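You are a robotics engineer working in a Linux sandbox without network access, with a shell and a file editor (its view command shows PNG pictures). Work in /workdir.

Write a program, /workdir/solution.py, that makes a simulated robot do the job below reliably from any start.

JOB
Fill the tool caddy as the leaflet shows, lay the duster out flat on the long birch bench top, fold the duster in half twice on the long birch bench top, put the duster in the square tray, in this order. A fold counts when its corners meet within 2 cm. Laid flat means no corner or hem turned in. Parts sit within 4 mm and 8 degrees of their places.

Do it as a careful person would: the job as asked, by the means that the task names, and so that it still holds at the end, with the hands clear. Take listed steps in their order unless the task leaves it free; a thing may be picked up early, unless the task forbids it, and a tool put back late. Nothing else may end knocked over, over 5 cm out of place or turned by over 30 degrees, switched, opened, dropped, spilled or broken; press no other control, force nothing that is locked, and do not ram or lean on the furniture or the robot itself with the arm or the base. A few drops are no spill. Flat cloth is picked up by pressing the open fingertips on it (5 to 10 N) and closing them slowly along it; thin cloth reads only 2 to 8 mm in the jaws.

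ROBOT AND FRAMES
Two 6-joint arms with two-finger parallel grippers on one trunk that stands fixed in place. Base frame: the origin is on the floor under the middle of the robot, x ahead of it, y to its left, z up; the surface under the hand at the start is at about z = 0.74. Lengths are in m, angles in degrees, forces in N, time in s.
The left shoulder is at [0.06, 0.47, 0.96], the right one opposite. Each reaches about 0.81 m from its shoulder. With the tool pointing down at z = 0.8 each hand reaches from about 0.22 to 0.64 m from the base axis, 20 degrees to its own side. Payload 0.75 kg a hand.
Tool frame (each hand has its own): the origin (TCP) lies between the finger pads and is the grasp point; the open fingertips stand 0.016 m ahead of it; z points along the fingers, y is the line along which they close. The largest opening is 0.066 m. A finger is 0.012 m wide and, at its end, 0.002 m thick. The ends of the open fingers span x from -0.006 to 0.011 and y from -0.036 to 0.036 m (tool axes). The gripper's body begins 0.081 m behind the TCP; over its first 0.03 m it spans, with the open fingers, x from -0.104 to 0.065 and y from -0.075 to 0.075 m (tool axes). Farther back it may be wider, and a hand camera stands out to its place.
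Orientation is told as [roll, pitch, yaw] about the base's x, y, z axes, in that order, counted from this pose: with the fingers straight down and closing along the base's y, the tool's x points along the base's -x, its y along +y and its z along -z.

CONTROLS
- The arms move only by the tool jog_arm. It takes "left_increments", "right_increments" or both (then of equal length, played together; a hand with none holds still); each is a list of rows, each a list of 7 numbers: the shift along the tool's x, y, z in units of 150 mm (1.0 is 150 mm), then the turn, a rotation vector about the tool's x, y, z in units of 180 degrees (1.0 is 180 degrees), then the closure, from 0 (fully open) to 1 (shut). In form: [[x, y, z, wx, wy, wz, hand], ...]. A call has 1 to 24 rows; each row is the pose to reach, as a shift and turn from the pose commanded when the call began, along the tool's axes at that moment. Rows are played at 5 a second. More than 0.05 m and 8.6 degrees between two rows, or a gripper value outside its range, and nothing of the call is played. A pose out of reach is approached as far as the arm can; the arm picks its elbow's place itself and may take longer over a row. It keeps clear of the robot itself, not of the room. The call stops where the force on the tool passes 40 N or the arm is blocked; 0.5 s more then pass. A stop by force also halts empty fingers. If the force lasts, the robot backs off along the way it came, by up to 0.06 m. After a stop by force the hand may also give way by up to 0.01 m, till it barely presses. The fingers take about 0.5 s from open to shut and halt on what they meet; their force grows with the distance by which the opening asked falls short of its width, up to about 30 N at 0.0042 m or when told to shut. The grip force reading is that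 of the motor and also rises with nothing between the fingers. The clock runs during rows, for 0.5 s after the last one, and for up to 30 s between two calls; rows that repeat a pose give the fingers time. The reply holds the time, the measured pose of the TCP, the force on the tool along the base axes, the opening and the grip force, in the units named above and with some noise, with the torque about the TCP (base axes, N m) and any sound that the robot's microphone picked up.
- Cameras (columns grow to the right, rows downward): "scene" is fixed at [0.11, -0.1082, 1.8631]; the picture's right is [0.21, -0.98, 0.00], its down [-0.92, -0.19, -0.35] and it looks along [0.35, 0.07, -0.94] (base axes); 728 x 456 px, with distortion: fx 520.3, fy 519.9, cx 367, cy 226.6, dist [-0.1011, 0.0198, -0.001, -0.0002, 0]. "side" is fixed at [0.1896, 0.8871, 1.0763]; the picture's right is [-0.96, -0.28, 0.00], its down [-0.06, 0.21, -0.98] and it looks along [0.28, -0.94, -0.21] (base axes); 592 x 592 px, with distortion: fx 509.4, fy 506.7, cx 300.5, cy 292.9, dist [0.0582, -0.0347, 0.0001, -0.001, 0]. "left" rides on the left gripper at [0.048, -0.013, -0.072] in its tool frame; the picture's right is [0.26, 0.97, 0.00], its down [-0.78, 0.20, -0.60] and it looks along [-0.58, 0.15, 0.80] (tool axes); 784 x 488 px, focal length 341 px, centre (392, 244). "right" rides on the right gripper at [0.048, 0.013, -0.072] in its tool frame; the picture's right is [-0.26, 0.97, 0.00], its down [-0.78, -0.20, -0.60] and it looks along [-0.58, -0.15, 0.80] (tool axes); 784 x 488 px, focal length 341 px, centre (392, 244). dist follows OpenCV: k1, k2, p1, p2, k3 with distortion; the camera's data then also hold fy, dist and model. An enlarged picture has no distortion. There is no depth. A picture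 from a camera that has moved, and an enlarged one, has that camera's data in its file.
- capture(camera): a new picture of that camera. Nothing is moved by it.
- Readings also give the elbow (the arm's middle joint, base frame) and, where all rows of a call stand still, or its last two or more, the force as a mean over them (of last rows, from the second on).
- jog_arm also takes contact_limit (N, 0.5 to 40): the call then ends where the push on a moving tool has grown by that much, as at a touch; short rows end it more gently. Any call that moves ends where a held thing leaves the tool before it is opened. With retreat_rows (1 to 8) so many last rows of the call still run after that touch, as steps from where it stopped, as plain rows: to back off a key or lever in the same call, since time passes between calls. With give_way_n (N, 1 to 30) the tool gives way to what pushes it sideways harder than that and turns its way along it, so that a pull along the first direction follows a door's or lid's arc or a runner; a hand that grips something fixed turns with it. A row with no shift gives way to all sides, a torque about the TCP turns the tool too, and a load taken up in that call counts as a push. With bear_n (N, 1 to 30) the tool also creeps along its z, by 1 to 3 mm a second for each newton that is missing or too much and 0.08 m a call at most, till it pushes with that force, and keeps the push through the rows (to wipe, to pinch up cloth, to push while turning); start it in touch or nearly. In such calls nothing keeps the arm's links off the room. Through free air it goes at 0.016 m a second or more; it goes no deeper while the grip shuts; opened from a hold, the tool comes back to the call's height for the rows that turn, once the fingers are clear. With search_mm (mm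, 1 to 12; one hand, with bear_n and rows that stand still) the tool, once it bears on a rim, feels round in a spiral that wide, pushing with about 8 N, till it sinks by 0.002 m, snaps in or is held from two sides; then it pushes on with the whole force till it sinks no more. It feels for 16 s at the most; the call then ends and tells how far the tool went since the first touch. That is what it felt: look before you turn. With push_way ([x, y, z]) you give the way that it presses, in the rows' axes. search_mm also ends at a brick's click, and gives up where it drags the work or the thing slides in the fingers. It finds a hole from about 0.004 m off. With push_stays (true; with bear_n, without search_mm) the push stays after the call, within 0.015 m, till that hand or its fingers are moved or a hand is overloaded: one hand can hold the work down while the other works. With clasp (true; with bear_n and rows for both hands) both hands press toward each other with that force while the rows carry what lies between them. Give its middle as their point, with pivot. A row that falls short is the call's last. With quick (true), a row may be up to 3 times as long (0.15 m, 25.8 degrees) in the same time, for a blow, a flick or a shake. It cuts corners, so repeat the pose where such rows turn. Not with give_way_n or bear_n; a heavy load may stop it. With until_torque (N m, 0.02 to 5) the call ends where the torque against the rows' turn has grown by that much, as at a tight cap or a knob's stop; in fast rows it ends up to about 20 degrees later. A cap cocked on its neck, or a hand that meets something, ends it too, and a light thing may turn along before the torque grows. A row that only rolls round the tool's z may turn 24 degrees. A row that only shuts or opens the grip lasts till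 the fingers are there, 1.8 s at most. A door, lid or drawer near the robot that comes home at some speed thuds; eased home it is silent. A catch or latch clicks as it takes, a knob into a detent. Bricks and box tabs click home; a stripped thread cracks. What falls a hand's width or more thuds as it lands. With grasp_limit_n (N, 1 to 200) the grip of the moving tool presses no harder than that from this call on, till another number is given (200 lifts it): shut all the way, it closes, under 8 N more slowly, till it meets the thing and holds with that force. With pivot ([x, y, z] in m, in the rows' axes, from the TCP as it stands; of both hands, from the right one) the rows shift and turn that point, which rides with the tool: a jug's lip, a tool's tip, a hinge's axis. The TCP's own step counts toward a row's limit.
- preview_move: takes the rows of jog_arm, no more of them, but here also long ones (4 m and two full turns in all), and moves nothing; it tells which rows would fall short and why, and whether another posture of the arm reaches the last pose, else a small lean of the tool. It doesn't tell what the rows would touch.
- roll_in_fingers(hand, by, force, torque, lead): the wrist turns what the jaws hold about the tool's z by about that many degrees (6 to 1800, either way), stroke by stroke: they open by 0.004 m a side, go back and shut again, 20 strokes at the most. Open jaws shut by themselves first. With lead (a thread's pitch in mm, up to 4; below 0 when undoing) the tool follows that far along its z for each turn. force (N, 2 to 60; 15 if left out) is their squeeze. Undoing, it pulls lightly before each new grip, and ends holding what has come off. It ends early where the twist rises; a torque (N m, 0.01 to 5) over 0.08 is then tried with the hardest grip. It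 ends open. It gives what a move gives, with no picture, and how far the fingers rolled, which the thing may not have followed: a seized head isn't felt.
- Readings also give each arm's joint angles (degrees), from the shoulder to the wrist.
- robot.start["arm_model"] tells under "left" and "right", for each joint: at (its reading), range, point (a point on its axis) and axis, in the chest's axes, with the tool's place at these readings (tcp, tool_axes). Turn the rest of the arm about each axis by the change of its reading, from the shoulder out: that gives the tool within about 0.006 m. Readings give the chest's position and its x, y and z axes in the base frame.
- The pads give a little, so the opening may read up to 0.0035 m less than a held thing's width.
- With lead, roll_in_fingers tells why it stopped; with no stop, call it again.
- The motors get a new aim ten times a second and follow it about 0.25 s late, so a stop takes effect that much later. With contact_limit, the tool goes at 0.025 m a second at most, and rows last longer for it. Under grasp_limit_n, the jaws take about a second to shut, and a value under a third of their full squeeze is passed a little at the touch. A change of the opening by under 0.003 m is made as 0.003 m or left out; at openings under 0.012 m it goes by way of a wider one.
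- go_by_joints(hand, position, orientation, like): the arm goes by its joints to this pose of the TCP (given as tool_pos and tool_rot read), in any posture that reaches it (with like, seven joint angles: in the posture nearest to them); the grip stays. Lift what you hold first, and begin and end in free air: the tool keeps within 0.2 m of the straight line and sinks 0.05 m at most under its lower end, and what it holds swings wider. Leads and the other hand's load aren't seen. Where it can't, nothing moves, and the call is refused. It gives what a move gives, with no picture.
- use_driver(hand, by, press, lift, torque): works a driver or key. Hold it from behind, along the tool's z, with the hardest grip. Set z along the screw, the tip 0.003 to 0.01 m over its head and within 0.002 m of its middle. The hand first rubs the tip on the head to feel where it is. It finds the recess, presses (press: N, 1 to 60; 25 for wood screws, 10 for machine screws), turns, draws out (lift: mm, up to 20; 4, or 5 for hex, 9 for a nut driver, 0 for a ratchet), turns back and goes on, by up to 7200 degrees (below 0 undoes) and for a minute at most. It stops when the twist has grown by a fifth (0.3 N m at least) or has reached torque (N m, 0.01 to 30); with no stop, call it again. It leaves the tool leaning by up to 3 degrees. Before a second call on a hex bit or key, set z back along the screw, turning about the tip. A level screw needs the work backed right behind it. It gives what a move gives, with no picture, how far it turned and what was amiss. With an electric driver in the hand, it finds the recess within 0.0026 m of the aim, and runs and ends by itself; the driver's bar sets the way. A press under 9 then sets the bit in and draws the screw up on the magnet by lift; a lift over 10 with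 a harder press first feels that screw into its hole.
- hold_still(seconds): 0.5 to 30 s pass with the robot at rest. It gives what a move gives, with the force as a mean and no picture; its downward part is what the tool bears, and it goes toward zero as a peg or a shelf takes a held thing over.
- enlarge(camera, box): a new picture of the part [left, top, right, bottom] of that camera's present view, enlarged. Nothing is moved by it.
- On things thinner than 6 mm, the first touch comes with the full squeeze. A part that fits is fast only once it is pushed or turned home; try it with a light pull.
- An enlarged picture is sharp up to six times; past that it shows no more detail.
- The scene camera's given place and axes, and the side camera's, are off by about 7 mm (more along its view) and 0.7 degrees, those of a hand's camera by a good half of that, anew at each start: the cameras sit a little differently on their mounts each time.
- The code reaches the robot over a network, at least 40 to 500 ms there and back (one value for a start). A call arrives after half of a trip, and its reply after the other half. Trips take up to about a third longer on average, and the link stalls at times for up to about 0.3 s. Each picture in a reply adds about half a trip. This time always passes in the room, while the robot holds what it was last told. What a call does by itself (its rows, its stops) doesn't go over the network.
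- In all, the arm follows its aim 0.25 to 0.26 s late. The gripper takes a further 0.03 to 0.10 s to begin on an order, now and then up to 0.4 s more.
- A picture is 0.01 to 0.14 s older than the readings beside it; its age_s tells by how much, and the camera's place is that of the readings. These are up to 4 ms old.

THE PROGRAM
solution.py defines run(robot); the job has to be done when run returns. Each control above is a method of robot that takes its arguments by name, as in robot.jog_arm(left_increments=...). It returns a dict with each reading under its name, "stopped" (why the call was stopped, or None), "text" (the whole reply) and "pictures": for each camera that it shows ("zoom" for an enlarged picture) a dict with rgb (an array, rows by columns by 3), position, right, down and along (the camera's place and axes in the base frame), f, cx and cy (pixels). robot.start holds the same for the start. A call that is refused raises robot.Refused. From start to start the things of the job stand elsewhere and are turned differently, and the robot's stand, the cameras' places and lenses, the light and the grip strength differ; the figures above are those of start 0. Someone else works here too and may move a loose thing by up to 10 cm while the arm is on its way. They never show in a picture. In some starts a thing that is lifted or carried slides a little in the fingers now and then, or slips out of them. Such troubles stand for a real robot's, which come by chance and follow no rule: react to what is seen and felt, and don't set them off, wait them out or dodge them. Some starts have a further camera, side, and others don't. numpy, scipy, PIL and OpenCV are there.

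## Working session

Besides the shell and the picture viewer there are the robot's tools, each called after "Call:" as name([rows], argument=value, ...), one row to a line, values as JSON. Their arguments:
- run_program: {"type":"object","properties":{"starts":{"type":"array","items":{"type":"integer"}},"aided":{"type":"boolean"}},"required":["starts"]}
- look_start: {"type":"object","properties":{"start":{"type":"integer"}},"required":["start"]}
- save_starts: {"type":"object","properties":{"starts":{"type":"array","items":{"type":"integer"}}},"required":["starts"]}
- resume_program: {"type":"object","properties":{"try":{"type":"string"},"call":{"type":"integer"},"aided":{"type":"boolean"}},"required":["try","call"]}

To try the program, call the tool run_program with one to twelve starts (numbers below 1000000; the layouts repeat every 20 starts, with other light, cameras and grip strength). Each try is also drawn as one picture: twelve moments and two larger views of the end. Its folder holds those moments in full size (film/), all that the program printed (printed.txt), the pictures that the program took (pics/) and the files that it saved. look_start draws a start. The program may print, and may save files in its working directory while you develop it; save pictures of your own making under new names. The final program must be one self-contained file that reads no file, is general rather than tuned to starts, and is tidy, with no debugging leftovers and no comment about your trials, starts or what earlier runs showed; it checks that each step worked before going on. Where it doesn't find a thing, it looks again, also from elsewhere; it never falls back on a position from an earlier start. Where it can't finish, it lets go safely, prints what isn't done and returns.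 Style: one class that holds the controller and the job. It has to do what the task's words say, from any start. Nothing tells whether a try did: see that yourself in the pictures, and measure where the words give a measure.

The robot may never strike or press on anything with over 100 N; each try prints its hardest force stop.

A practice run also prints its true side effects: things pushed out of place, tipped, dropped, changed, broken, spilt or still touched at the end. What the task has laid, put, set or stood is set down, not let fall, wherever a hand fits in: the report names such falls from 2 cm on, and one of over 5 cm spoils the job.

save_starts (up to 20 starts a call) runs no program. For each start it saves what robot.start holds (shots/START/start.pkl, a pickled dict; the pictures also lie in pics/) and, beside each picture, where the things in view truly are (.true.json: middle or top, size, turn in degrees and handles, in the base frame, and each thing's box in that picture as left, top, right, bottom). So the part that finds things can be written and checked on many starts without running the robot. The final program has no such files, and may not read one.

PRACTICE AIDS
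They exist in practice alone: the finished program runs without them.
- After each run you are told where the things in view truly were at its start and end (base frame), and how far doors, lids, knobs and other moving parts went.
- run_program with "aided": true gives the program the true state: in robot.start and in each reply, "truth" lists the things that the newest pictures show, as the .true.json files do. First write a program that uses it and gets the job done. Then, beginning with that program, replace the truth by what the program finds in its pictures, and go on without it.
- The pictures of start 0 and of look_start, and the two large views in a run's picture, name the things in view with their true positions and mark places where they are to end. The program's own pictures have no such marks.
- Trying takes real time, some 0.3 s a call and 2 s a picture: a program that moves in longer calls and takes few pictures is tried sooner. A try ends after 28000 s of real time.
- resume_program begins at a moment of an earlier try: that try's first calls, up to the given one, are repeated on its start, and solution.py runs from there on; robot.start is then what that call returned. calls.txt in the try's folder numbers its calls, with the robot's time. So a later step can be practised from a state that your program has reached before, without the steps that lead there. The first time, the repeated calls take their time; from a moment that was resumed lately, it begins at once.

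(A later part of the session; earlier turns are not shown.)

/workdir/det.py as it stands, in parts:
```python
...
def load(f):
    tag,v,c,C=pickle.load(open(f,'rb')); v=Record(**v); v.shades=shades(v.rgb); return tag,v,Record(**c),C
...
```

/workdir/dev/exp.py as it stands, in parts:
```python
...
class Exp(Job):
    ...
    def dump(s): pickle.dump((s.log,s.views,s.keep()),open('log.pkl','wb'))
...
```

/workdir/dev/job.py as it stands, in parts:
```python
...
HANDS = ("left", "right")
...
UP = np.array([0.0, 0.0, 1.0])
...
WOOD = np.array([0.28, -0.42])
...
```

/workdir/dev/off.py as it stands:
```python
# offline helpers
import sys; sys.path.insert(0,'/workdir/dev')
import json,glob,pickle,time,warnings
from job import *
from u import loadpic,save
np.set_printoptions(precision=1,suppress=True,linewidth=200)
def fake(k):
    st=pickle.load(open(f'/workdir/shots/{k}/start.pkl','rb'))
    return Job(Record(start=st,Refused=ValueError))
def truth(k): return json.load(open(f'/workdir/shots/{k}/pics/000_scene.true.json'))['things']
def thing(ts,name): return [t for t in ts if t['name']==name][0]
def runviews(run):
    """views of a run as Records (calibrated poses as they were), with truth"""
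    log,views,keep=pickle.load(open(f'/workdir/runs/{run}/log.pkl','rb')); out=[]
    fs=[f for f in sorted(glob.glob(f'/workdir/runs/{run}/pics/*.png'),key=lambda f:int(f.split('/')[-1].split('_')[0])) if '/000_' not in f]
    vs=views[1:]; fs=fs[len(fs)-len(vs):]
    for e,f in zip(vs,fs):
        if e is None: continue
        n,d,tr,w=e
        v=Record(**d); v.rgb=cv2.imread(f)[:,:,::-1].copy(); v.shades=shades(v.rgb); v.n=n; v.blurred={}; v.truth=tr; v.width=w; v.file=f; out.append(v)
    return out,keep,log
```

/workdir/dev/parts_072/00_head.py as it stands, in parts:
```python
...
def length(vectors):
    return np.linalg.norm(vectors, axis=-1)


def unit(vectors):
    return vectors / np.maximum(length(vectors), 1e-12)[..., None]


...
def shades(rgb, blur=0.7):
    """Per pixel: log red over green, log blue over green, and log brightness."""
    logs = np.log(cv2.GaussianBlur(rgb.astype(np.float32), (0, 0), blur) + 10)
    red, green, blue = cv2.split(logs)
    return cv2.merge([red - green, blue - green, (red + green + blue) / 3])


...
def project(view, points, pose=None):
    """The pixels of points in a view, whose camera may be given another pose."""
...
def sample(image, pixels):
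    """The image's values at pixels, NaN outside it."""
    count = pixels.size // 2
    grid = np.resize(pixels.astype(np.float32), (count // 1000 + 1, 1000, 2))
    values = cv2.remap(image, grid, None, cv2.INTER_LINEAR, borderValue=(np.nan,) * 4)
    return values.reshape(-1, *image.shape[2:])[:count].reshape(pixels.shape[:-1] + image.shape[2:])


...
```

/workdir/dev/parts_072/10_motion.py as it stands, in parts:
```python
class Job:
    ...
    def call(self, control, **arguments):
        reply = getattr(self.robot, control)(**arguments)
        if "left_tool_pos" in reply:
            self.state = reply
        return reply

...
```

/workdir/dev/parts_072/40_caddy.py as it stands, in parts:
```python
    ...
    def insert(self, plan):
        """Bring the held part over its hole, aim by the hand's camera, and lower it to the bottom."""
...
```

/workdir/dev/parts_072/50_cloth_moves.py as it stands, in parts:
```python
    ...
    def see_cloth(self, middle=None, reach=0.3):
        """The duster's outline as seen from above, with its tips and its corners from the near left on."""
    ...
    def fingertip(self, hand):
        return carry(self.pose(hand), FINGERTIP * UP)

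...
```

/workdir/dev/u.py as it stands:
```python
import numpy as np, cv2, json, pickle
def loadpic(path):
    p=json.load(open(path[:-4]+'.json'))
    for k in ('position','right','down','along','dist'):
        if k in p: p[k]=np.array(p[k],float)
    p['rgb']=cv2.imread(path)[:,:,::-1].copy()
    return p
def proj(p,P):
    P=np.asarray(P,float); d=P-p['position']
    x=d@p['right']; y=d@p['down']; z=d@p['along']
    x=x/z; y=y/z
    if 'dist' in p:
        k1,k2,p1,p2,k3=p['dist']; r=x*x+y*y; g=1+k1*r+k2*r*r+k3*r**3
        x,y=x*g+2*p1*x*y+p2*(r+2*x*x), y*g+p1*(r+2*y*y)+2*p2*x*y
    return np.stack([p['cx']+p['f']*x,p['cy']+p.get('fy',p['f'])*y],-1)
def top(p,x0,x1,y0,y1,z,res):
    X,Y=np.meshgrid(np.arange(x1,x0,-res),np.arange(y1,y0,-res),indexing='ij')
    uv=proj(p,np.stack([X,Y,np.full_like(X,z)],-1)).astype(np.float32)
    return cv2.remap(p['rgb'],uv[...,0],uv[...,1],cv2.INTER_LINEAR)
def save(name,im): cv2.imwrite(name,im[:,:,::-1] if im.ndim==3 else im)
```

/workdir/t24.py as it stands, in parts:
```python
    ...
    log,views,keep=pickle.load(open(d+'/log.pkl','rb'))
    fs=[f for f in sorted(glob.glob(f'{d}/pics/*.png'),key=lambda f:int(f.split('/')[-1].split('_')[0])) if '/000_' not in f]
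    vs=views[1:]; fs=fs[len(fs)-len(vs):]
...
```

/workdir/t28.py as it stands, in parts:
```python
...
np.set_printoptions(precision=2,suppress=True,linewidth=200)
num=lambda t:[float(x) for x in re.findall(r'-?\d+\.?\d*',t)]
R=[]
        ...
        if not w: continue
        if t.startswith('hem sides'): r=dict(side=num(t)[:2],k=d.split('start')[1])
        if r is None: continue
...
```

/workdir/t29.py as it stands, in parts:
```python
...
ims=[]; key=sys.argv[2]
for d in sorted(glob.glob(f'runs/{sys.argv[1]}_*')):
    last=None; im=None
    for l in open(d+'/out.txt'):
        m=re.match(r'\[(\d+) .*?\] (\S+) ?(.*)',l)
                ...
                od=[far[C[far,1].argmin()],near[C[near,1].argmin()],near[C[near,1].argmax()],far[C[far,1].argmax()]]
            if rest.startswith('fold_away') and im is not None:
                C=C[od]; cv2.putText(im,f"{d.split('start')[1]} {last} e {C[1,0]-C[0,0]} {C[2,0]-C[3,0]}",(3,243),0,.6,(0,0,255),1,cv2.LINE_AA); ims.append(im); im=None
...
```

View /workdir/v/a.png

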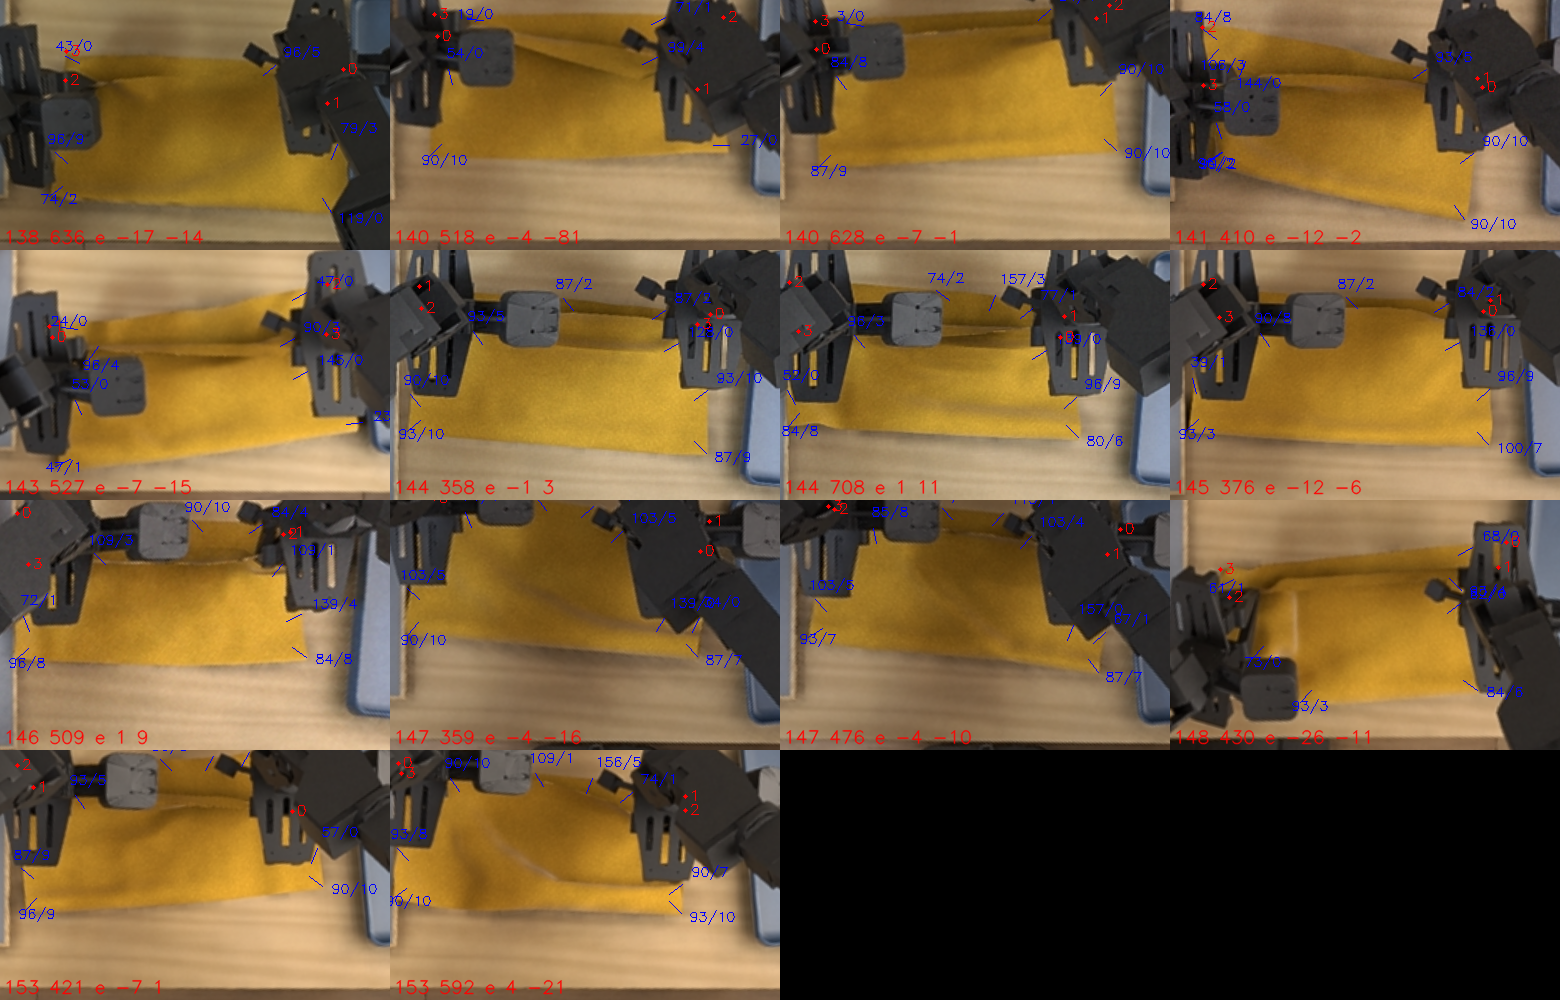

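```bash
cd /workdir && cat > t30.py <<'E'
import sys; sys.path.insert(0,'/workdir/dev')
from off import *
import re,ast
num=lambda t:[float(x) for x in re.findall(r'-?\d+\.?\d*',t)]
R=[]
for d in sorted(glob.glob(f'runs/{sys.argv[1]}_*')):
    run=d.split('/')[1]; rs=[]; r=None
    for l in open(d+'/out.txt'):
        t=l.split('] ',1)[-1].strip(); w=t.split()
        if not w or l[0]!='[': continue
        n=int(l[1:].split()[0])
        if t.startswith('hem sides'): r=dict(side=num(t)[:2],k=run,held=[],flat=n)
        if r is None: continue
        if w[0]=='held': r['held'].append(n)
        if w[0]=='MEET':
            C=np.array(ast.literal_eval(t[t.index('[['):]))
            if w[1]=='flat':
                near=np.argsort(C[:,0])[:2]; far=np.argsort(C[:,0])[2:]
                od=[far[C[far,1].argmin()],near[C[near,1].argmin()],near[C[near,1].argmax()],far[C[far,1].argmax()]]; r['L']=length(C[od][[0,3]]-C[od][[1,2]])
            if w[1]=='raw1': r['raw']=n
            if w[1]=='fold_away':
                if 'u' in r: C=C[od]; r['e']=np.array([C[1]-C[0],C[2]-C[3]]); r['end']=n; rs.append(r)
                r=None
        elif w[0]=='hems': r['hem']=num(t)[:2]
        elif w[0]=='under': x=num(t); r['u'],r['d'],r['a']=x[:2],x[2:4],x[4:6]
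    if not rs: continue
    log,views,keep=pickle.load(open(d+'/log.pkl','rb'))
    fs=[f for f in sorted(glob.glob(f'{d}/pics/*.png'),key=lambda f:int(f.split('/')[-1].split('_')[0])) if '/000_' not in f]
    vs=views[1:]; fs=fs[len(fs)-len(vs):]
    j=fake(int(run.split('start')[1])%20); vars(j).update(keep); j.park=lambda *a:None
    for r in rs:
        r['c']=[]
        for n in r['held'][-3:]+[r['raw'],r['end']]:
            e,f=[(e,f) for e,f in zip(vs,fs) if e and e[0]<=n][-1]
            v=Record(**e[1]); v.rgb=cv2.imread(f)[:,:,::-1].copy(); v.shades=shades(v.rgb)-j.casts['scene']; j.look_down=lambda a,b:v
            c=j.see_cloth(); j.state=log[n-1][2] if 'left_tool_pos' in log[n-1][2] else [x[2] for x in log[:n] if 'left_tool_pos' in x[2]][-1]
            out={w:sample(v.shades,project(v,c.outline+[w*.005,0,0])) for w in(-1,1)}
            r['c'].append(dict(outline=c.outline,ends=c.ends,middle=c.middle,out=out,tips=np.array([j.fingertip(h) for h in HANDS]),sides=c.sides))
        R.append(r)
pickle.dump(R,open(f'v/f1_{sys.argv[1]}.pkl','wb'))
E
python t30.py 072 && cat > t31.py <<'E'
import sys; sys.path.insert(0,'/workdir/dev')
from off import *
R=pickle.load(open('v/f1_072.pkl','rb')); T=[]
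for r in R:
    c0=r['c'][0]; along=unit(c0['ends'][2]-c0['ends'][3]); on=np.cross(UP,along); mid=c0['ends'][2:].mean(0); o=[]
    for c in r['c'][1:]:
        P=c['outline']-mid; x,y=P@on,P@along; row=[]
        for w in(1,-1):
            ok=(length(c['out'][w][:,:2]-WOOD)<.17)&(c['out'][w][:,2]>4.3)&(abs(y)<(.09 if w>0 else .12))&((x>-.04) if w>0 else (x<-.1))
            if w>0: row+=[np.median(x[ok])*1000 if ok.any() else np.nan]
            else: p=np.polyfit(y[ok],x[ok],1); row+=[p[1]*1000,p[0]*130]
        o.append(row)
    o=np.array(o); W=o[:,0]-o[:,1]; e=r['e'][:,0]; adv=[((r['c'][k]['tips']-mid)@on)*1000 for k in(1,2)]
    print(r['k'][9:],'far',o[:,0],'W',W,'sl',o[:,2],'tips',*adv,'hem',r['hem'],'side',np.mean(r['side']).round(),'e',e)
    if abs(e).max()<40: T.append([*o[:,0],*W,*o[:,2],adv[0].mean(),adv[1].mean(),np.mean(r['hem']),np.mean(r['side']),np.mean(r['a']),np.diff(r['a'])[0]/2,np.diff(r['hem'])[0]/2,e.mean(),np.diff(e)[0]/2])
T=np.array(T); np.save('v/T.npy',T); names='f1 f2 f3 f4 W1 W2 W3 W4 s1 s2 s3 s4 t1 t2 hem side a da dhem e de'.split()
C=np.corrcoef(T.T); print(*[f'{n}:{c:.2f}' for n,c in zip(names,C[-2])]); print(*[f'{n}:{c:.2f}' for n,c in zip(names,C[-1])])
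E
python t31.py | sed 's/  */ /g'
```

```text
138 far [ 4.8 16. 15.7 13.3] W [148.8 148.4 149. 149.4] sl [7.4 2. 3.2 3.2] tips [-34.8 -35.6] [-19.1 -17.2] hem [8.6, 8.2] side 278.0 e [-17 -14]
140 far [ 4.6 13.6 12.1 8.4] W [147. 145.9 146. 148.3] sl [13.8 11.5 12.6 6.6] tips [-26.7 -54.9] [ -9.2 -44. ] hem [-1.0, 28.0] side 283.0 e [ -4 -81]
140 far [3.9 7.9 8.4 7.1] W [156.1 148. 149.1 149.4] sl [-3.4 3.4 4.5 2.8] tips [-38.9 -39.3] [-15.4 -9.4] hem [12.8, 11.7] side 291.0 e [-7 -1]
141 far [15.3 18. 15.2 11.1] W [152.3 152. 148.9 150.6] sl [-23.3 -26. -18. -13.9] tips [-33.8 -33.1] [-27.7 -20.7] hem [4.7, 9.1] side 280.0 e [-12 -2]
143 far [ 3.7 5.1 14. 13.8] W [150.2 143.2 154.3 155.9] sl [-8.6 12.7 17.4 16.1] tips [-33.1 -41.2] [-29.7 -24.5] hem [8.3, 13.6] side 287.0 e [ -7 -15]Traceback (most recent call last):
  File "/workdir/t31.py", line 11, in <module>
    else: p=np.polyfit(y[ok],x[ok],1); row+=[p[1]*1000,p[0]*130]
            ~~~~~~~~~~^^^^^^^^^^^^^^^
    raise TypeError("expected non-empty vector for x")
TypeError: expected non-empty vector for x
```

```bash
cd /workdir && sed -i 's/<.17)&(c/<.25)\&(c/' t31.py && python t31.py | sed 's/  */ /g'
```

```text
138 far [ 4.7 16. 15.6 13.2] W [149. 148.4 148.7 149.3] sl [7.7 1.8 2.8 3. ] tips [-34.8 -35.6] [-19.1 -17.2] hem [8.6, 8.2] side 278.0 e [-17 -14]
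140 far [ 4.4 13.2 13.1 9.1] W [146.5 145.3 146.9 148. ] sl [14.8 12.4 13.6 9. ] tips [-26.7 -54.9] [ -9.2 -44. ] hem [-1.0, 28.0] side 283.0 e [ -4 -81]
140 far [3.9 7.8 7.5 7. ] W [155.8 147.9 148.4 149.2] sl [-2.4 3.3 4.5 2.7] tips [-38.9 -39.3] [-15.4 -9.4] hem [12.8, 11.7] side 291.0 e [-7 -1]
141 far [15.4 17.3 15.1 7.3] W [149. 148.7 148.2 147.9] sl [-17.1 -20.8 -17.6 -13.1] tips [-33.8 -33.1] [-27.7 -20.7] hem [4.7, 9.1] side 280.0 e [-12 -2]
143 far [4.3 8.4 8.5 5.7] W [145.5 145.4 147.9 147.6] sl [ 2.9 15.4 19.1 16.8] tips [-33.1 -41.2] [-29.7 -24.5] hem [8.3, 13.6] side 287.0 e [ -7 -15]
144 far [ 4.2 7.5 11.2 9.2] W [156.9 143.9 147.5 148.7] sl [ 1.2 -4.2 -4.8 -4.1] tips [-39.8 -35.4] [-2.3 -7.4] hem [12.5, 9.4] side 287.0 e [-1 3]
144 far [3.1 3.8 6.3 3.4] W [145.6 140.8 148.1 148.7] sl [-7.6 -5.2 -9.2 -7.8] tips [-41.1 -39.9] [-25.6 -30.9] hem [12.8, 12.8] side 285.0 e [ 1 11]
145 far [-1.9 -1.7 -1.5 -5.2] W [146.8 144.8 144.9 145.9] sl [-1.3 -2. -2.2 2.9] tips [-38.7 -33.9] [-21.2 -24.8] hem [11.4, 7.5] side 287.0 e [-12 -6]
146 far [-4. 7.5 8.6 8.6] W [143.5 143.2 144.5 147.1] sl [-5.1 -1.2 1.1 -1.8] tips [-37.6 -42. ] [-24.6 -28.9] hem [8.3, 13.2] side 285.0 e [1 9]
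147 far [ 7.9 16.2 16.2 9.2] W [156.9 143.3 150.4 152.1] sl [ 1.2 -6.6 -15.6 -18.5] tips [-28.5 -36. ] [ 7.4 -31. ] hem [2.3, 9.4] side 279.0 e [ -4 -16]
147 far [ 6.1 10.7 10.8 4.8] W [148.5 147.9 147.9 149.3] sl [ -2. -7.2 -7.7 -11.3] tips [-22.4 -33.7] [ -3.1 -31.5] hem [-4.5, 7.3] side 272.0 e [ -4 -10]
148 far [2. 9. 9. 8.] W [143.3 140.9 146.7 147.5] sl [ 2. 4.5 8.7 -0.2] tips [-34.1 -41.3] [-24.1 -13.3] hem [9.0, 12.2] side 287.0 e [-26 -11]
153 far [ 5.8 10.5 10.4 4.4] W [147. 146.6 147.1 149.9] sl [ 6.1 13. 15.8 20.5] tips [-39.4 -46.1] [-25.8 -33.4] hem [12.0, 17.6] side 286.0 e [-7 1]
153 far [1.7 6.6 7.8 4.5] W [154.7 135. 141. 146.4] sl [ 7.1 6.3 6.3 -5.3] tips [-40.3 -37. ] [ 2.3 -32.3] hem [13.7, 10.6] side 286.0 e [ 4 -21]
f1:-0.20 f2:-0.33 f3:-0.20 f4:-0.13 W1:0.03 W2:-0.08 W3:-0.09 W4:0.02 s1:-0.41 s2:-0.20 s3:-0.24 s4:-0.09 t1:-0.40 t2:-0.17 hem:0.31 side:0.20 a:-0.01 da:-0.15 dhem:-0.08 e:1.00 de:0.20
f1:-0.02 f2:-0.09 f3:-0.12 f4:0.01 W1:-0.50 W2:0.41 W3:0.31 W4:-0.06 s1:-0.44 s2:-0.20 s3:-0.05 s4:0.19 t1:-0.30 t2:-0.33 hem:0.22 side:0.23 a:-0.27 da:0.78 dhem:-0.05 e:0.20 de:1.00
```

```bash
cd /workdir && cat det.py; ls runs/072_start140/d*
```

```text
# det.py RUNPAT tags cols cell_mm: rectified closeups
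import sys; sys.path.insert(0,'/workdir/dev')
from off import *
import os
def load(f):
    tag,v,c,C=pickle.load(open(f,'rb')); v=Record(**v); v.shades=shades(v.rgb); return tag,v,Record(**c),C
def files(pats,tags): return [f for p in pats.split(',') for f in sorted(glob.glob(f'/workdir/runs/{p}/d*.pkl')) if f.split('_')[-1][:-4] in tags.split(',')]
def rect(v,mid,half,cell,z=.745):
    g=ground(mid[:2]-half,mid[:2]+half,z,cell)[::-1,::-1]
    return g,np.ascontiguousarray(np.nan_to_num(sample(v.rgb.astype(np.float32),project(v,g))).astype(np.uint8))
def sheet(ims,cols):
    h=max(i.shape[0] for i in ims); w=max(i.shape[1] for i in ims); M=np.zeros((-(-len(ims)//cols)*h,cols*w,3),np.uint8)
    for i,im in enumerate(ims): M[i//cols*h:,i%cols*w:][:im.shape[0],:im.shape[1]]=im
    os.path.exists("/workdir/v/a.png") and os.remove("/workdir/v/a.png")
    cv2.imwrite('/workdir/v/a.png',M[:,:,::-1])
def pix(v,g,p):
    eye=v.pose[:3,3]; q=eye+(p-eye)*(g[0,0,2]-eye[2])/(p[2]-eye[2]); cell=g[0,0,0]-g[1,0,0]
    return (int((g[0,0,1]-q[1])/cell),int((g[0,0,0]-q[0])/cell))
if __name__=='__main__':
    ims=[]; cell=float(sys.argv[4])/1000
    for f in files(sys.argv[1],sys.argv[2]):
        tag,v,c,C=load(f); g,t=rect(v,c.middle,np.array([.1,.175 if tag[-1]=='1' else .11]),cell)
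        for i,p in enumerate(C): q=pix(v,g,p); cv2.circle(t,q,2,(255,0,0),-1); cv2.putText(t,str(i),(q[0]+4,q[1]+4),0,.45,(255,0,0),1)
        cv2.putText(t,f.split('start')[1].replace('/d',' ')[:-4]+f' {c.share:.2f} {(c.sides*1000).round().astype(int)}',(3,13),0,.45,(0,0,0),1,cv2.LINE_AA); ims.append(t)
    sheet(ims,int(sys.argv[3]))
runs/072_start140/d524_raw1.pkl
runs/072_start140/d539_pre1.pkl
runs/072_start140/d549_fold_away.pkl
runs/072_start140/d634_raw1.pkl
runs/072_start140/d651_pre1.pkl
runs/072_start140/d654_fold_away.pkl
runs/072_start140/d675_raw2.pkl
runs/072_start140/d685_pre2.pkl
runs/072_start140/d696_fold_across.pkl
```

```bash
cd /workdir && python det.py '072_*' raw2,pre2 6 0.85
```

```text
(no output)
```

View /workdir/v/a.png

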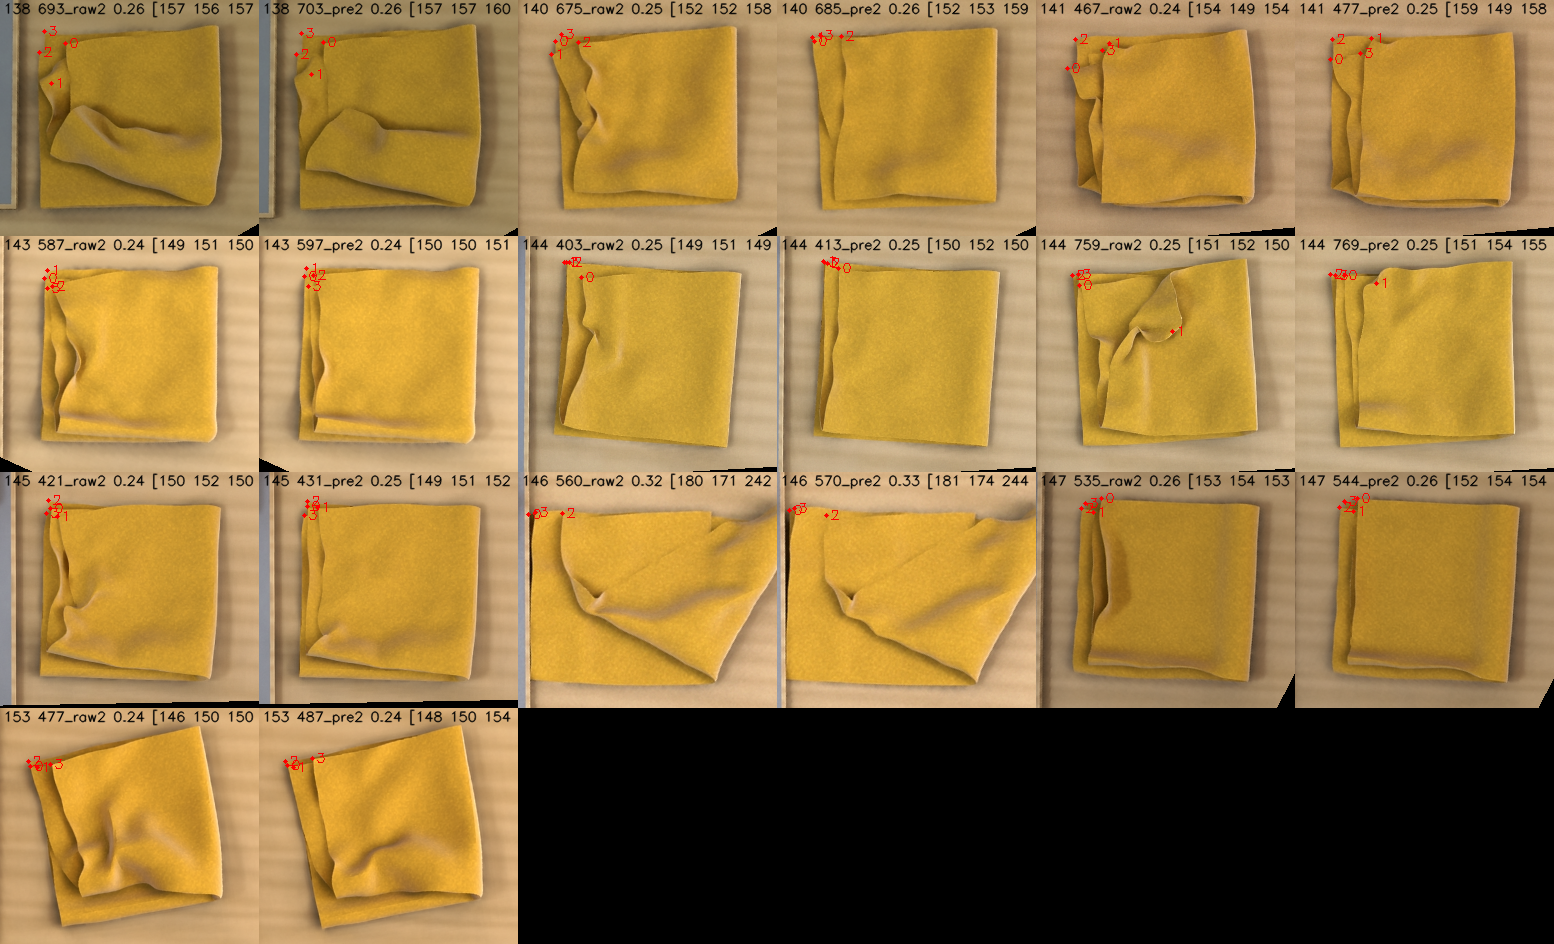

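```bash
cd /workdir && cat > t32.py <<'E'
import sys,glob,re,ast,numpy as np
for run in sys.argv[1:]:
  for d in sorted(glob.glob(f'/workdir/runs/{run}_*')):
    od=None; prev=None; w2=None
    try: L=open(d+'/out.txt').read().split('\n')
    except: continue
    for l in L:
        t=l.split('] ',1)[-1].strip(); w=t.split()
        if not w: continue
        if w[0]=='pinch': w2=w[-1]+' '+w[-3]
        if w[0]!='MEET': continue
        C=np.array(ast.literal_eval(t[t.index('[['):]))
        if w[1]=='raw2' and prev is not None:
            P=prev; left=np.argsort(P[:,1])[:2]; right=np.argsort(P[:,1])[2:]
            if od is None: continue
            o=f"{run} {d.split('start')[1]} par {od[3]%2} w {w2} strip {(P[od[2]]-P[od[3]])[:2]} raw {[int(x) for x in (C[od[1:]]-C[od[0]])[:,1]]}"; s=(P[od[2]]-P[od[3]])[1]; cur=o
        elif w[1]=='flat':
            near=np.argsort(C[:,0])[:2]; far=np.argsort(C[:,0])[2:]
            od=[far[C[far,1].argmin()],near[C[near,1].argmin()],near[C[near,1].argmax()],far[C[far,1].argmax()]]
        elif w[1] in('fold_across','fold2','f2') and od is not None:
            E=(C[od[1:]]-C[od[0]]); print(cur,'end',E[:,1],'x',E[:,0],'effect',E[2,1]-E[1,1]-s)
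        prev=C
E
python t32.py 072 071 070; grep -h MEET runs/070_start100/out.txt runs/071_start121/out.txt| awk '{print $5}' | uniq | tr '\n' ' '; grep -n "def fold_across" -A32 dev/parts_071/70_fold.py
```

```text
072 138 par 0 w 1.9 3/180 strip [-14 -16] raw [-4, 7, 20] end [-3 10 20] x [-18 -35  -8] effect 26
072 140 par 0 w 2.2 3/180 strip [-1 -6] raw [-5, -8, 15] end [-6 -7 16] x [-6 -2 -2] effect 29
072 141 par 1 w 1.9 3/-180 strip [-2  2] raw [23, -6, 29] end [24  2 37] x [-14 -18  -2] effect 33
072 143 par 0 w 2.4 3/-180 strip [-15   0] raw [-2, 0, 4] end [-3  1  6] x [ -7 -14  -3] effect 5
072 144 par 0 w 2.3 3/180 strip [3 2] raw [4, 1, 14] end [ 4  2 13] x [-2  0 -5] effect 9
072 144 par 1 w 2.0 3/-180 strip [11  8] raw [5, 6, 83] end [ 5 12 37] x [ 0 -1 -9] effect 17
072 145 par 1 w 1.9 3/-180 strip [-6 -1] raw [-2, 1, 7] end [-4  0  9] x [-13  -6  -7] effect 10
072 146 par 1 w 9.5 3/-180 strip [ 9 -6] raw [5, 27, 216] end [  4  29 210] x [  0 -10  15] effect 187
072 147 par 0 w 3.3 3/-180 strip [-10 -10] raw [-2, 9, 18] end [-3 10 13] x [-5 -8  2] effect 13
072 153 par 1 w 2.2 3/-180 strip [1 4] raw [8, 2, 20] end [ 6  2 24] x [-6 -4  3] effect 18
071 120 par 1 w 1.9 3/180 strip [28  3] raw [0, 12, 0] end [-4 12 -5] x [-2  9 -6] effect -20
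071 121 par 0 w 2.3 3/-180 strip [  7 -14] raw [2, -7, -1] end [ 3 -5  2] x [-2  3  3] effect 21
071 124 par 1 w 2.6 3/180 strip [ -4 -19] raw [15, -38, -7] end [ 15 -31  23] x [-3 -9  6] effect 73
071 127 par 1 w 2.9 3/-180 strip [  8 -14] raw [4, -17, -9] end [  2 -18 -18] x [ 4 11 13] effect 14
flat raw1 s flat raw1 s pre1 tugheld tugmoved tugheld tugmoved tugheld tugmoved tugheld tugmoved f1 pinched raw2 s pre2 f2 held end 68:    def fold_across(self, cloth, inset=0.065):
69-        """Take the middle of the strip's right end and lay it on the left end."""
70-        cloth = self.arrange(cloth, 0.018)
71-        far_right, far_left = cloth.corners[2:]
72-        onward = unit(far_left - far_right)
73-        inward = np.cross(UP, onward)
74-        grip = self.edge_grip(cloth, far_right, cloth.corners[1], inset, 0.004, 0.04, 3.5)
75-        plan = self.plan_pinch("right", grip, heading(onward) + np.pi / 2, either_way=True)
76-        laid = (plan and self.pinch(plan, again=False)
77-                and self.lead_cloth({"right": [plan.point - 0.008 * onward + 0.012 * UP]}))
78-        if laid:
79-            self.meet('pinched')
80-            cloth = self.see_cloth()
81-            hem = length(far_left - far_right) - (cloth.corners[3] - self.fingertip("right")) @ onward
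82-            self.say('hem', round(hem * 1000))
83-            end = cloth.corners[3] + inset * inward - (hem - 0.004) * onward
84-            self.lead_cloth({"right": [end - short * onward + height * UP for short, height in (
85-                (0.19, 0.04), (0.15, 0.085), (0.11, 0.095))]}, 0.015)
86-            for short, height, tilt in ((0.07, 0.08, 20), (0.025, 0.05, 30), (0.0, 0.014, 30)):
87-                plan.tilt = tilt * DEGREE * np.cross(UP, onward)
88-                laid = self.lead_cloth({"right": [end - short * onward + height * UP]}, 0.015)
89-        self.let_go()
90-        if laid:
91-            cloth = self.see_cloth(); self.meet('raw2'); self.detail(cloth, 'raw2')
92-            self.smooth(cloth.corners[[0, 3]].mean(0) - 0.06 * onward, onward); self.meet('s')
93-            self.smooth(cloth.corners[3] - 0.04 * onward + 0.04 * inward, unit(onward - inward))
94-
95-    def put_away(self, cloth):
96-        """Take the packet by its closed corner, where the folds tie all layers, and draw it into the tray."""
97-        outward = unit(cloth.corners[1] - cloth.corners[3])
98-        grip = Grip(cloth.corners[1] - (0.022 + 0.002 * min(self.misses, 2)) * outward, 0.06, 0)
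99-        plan = self.plan_pinch("right", grip, heading(outward), either_way=True)
100-        if plan and self.pinch(plan, again=False):
```

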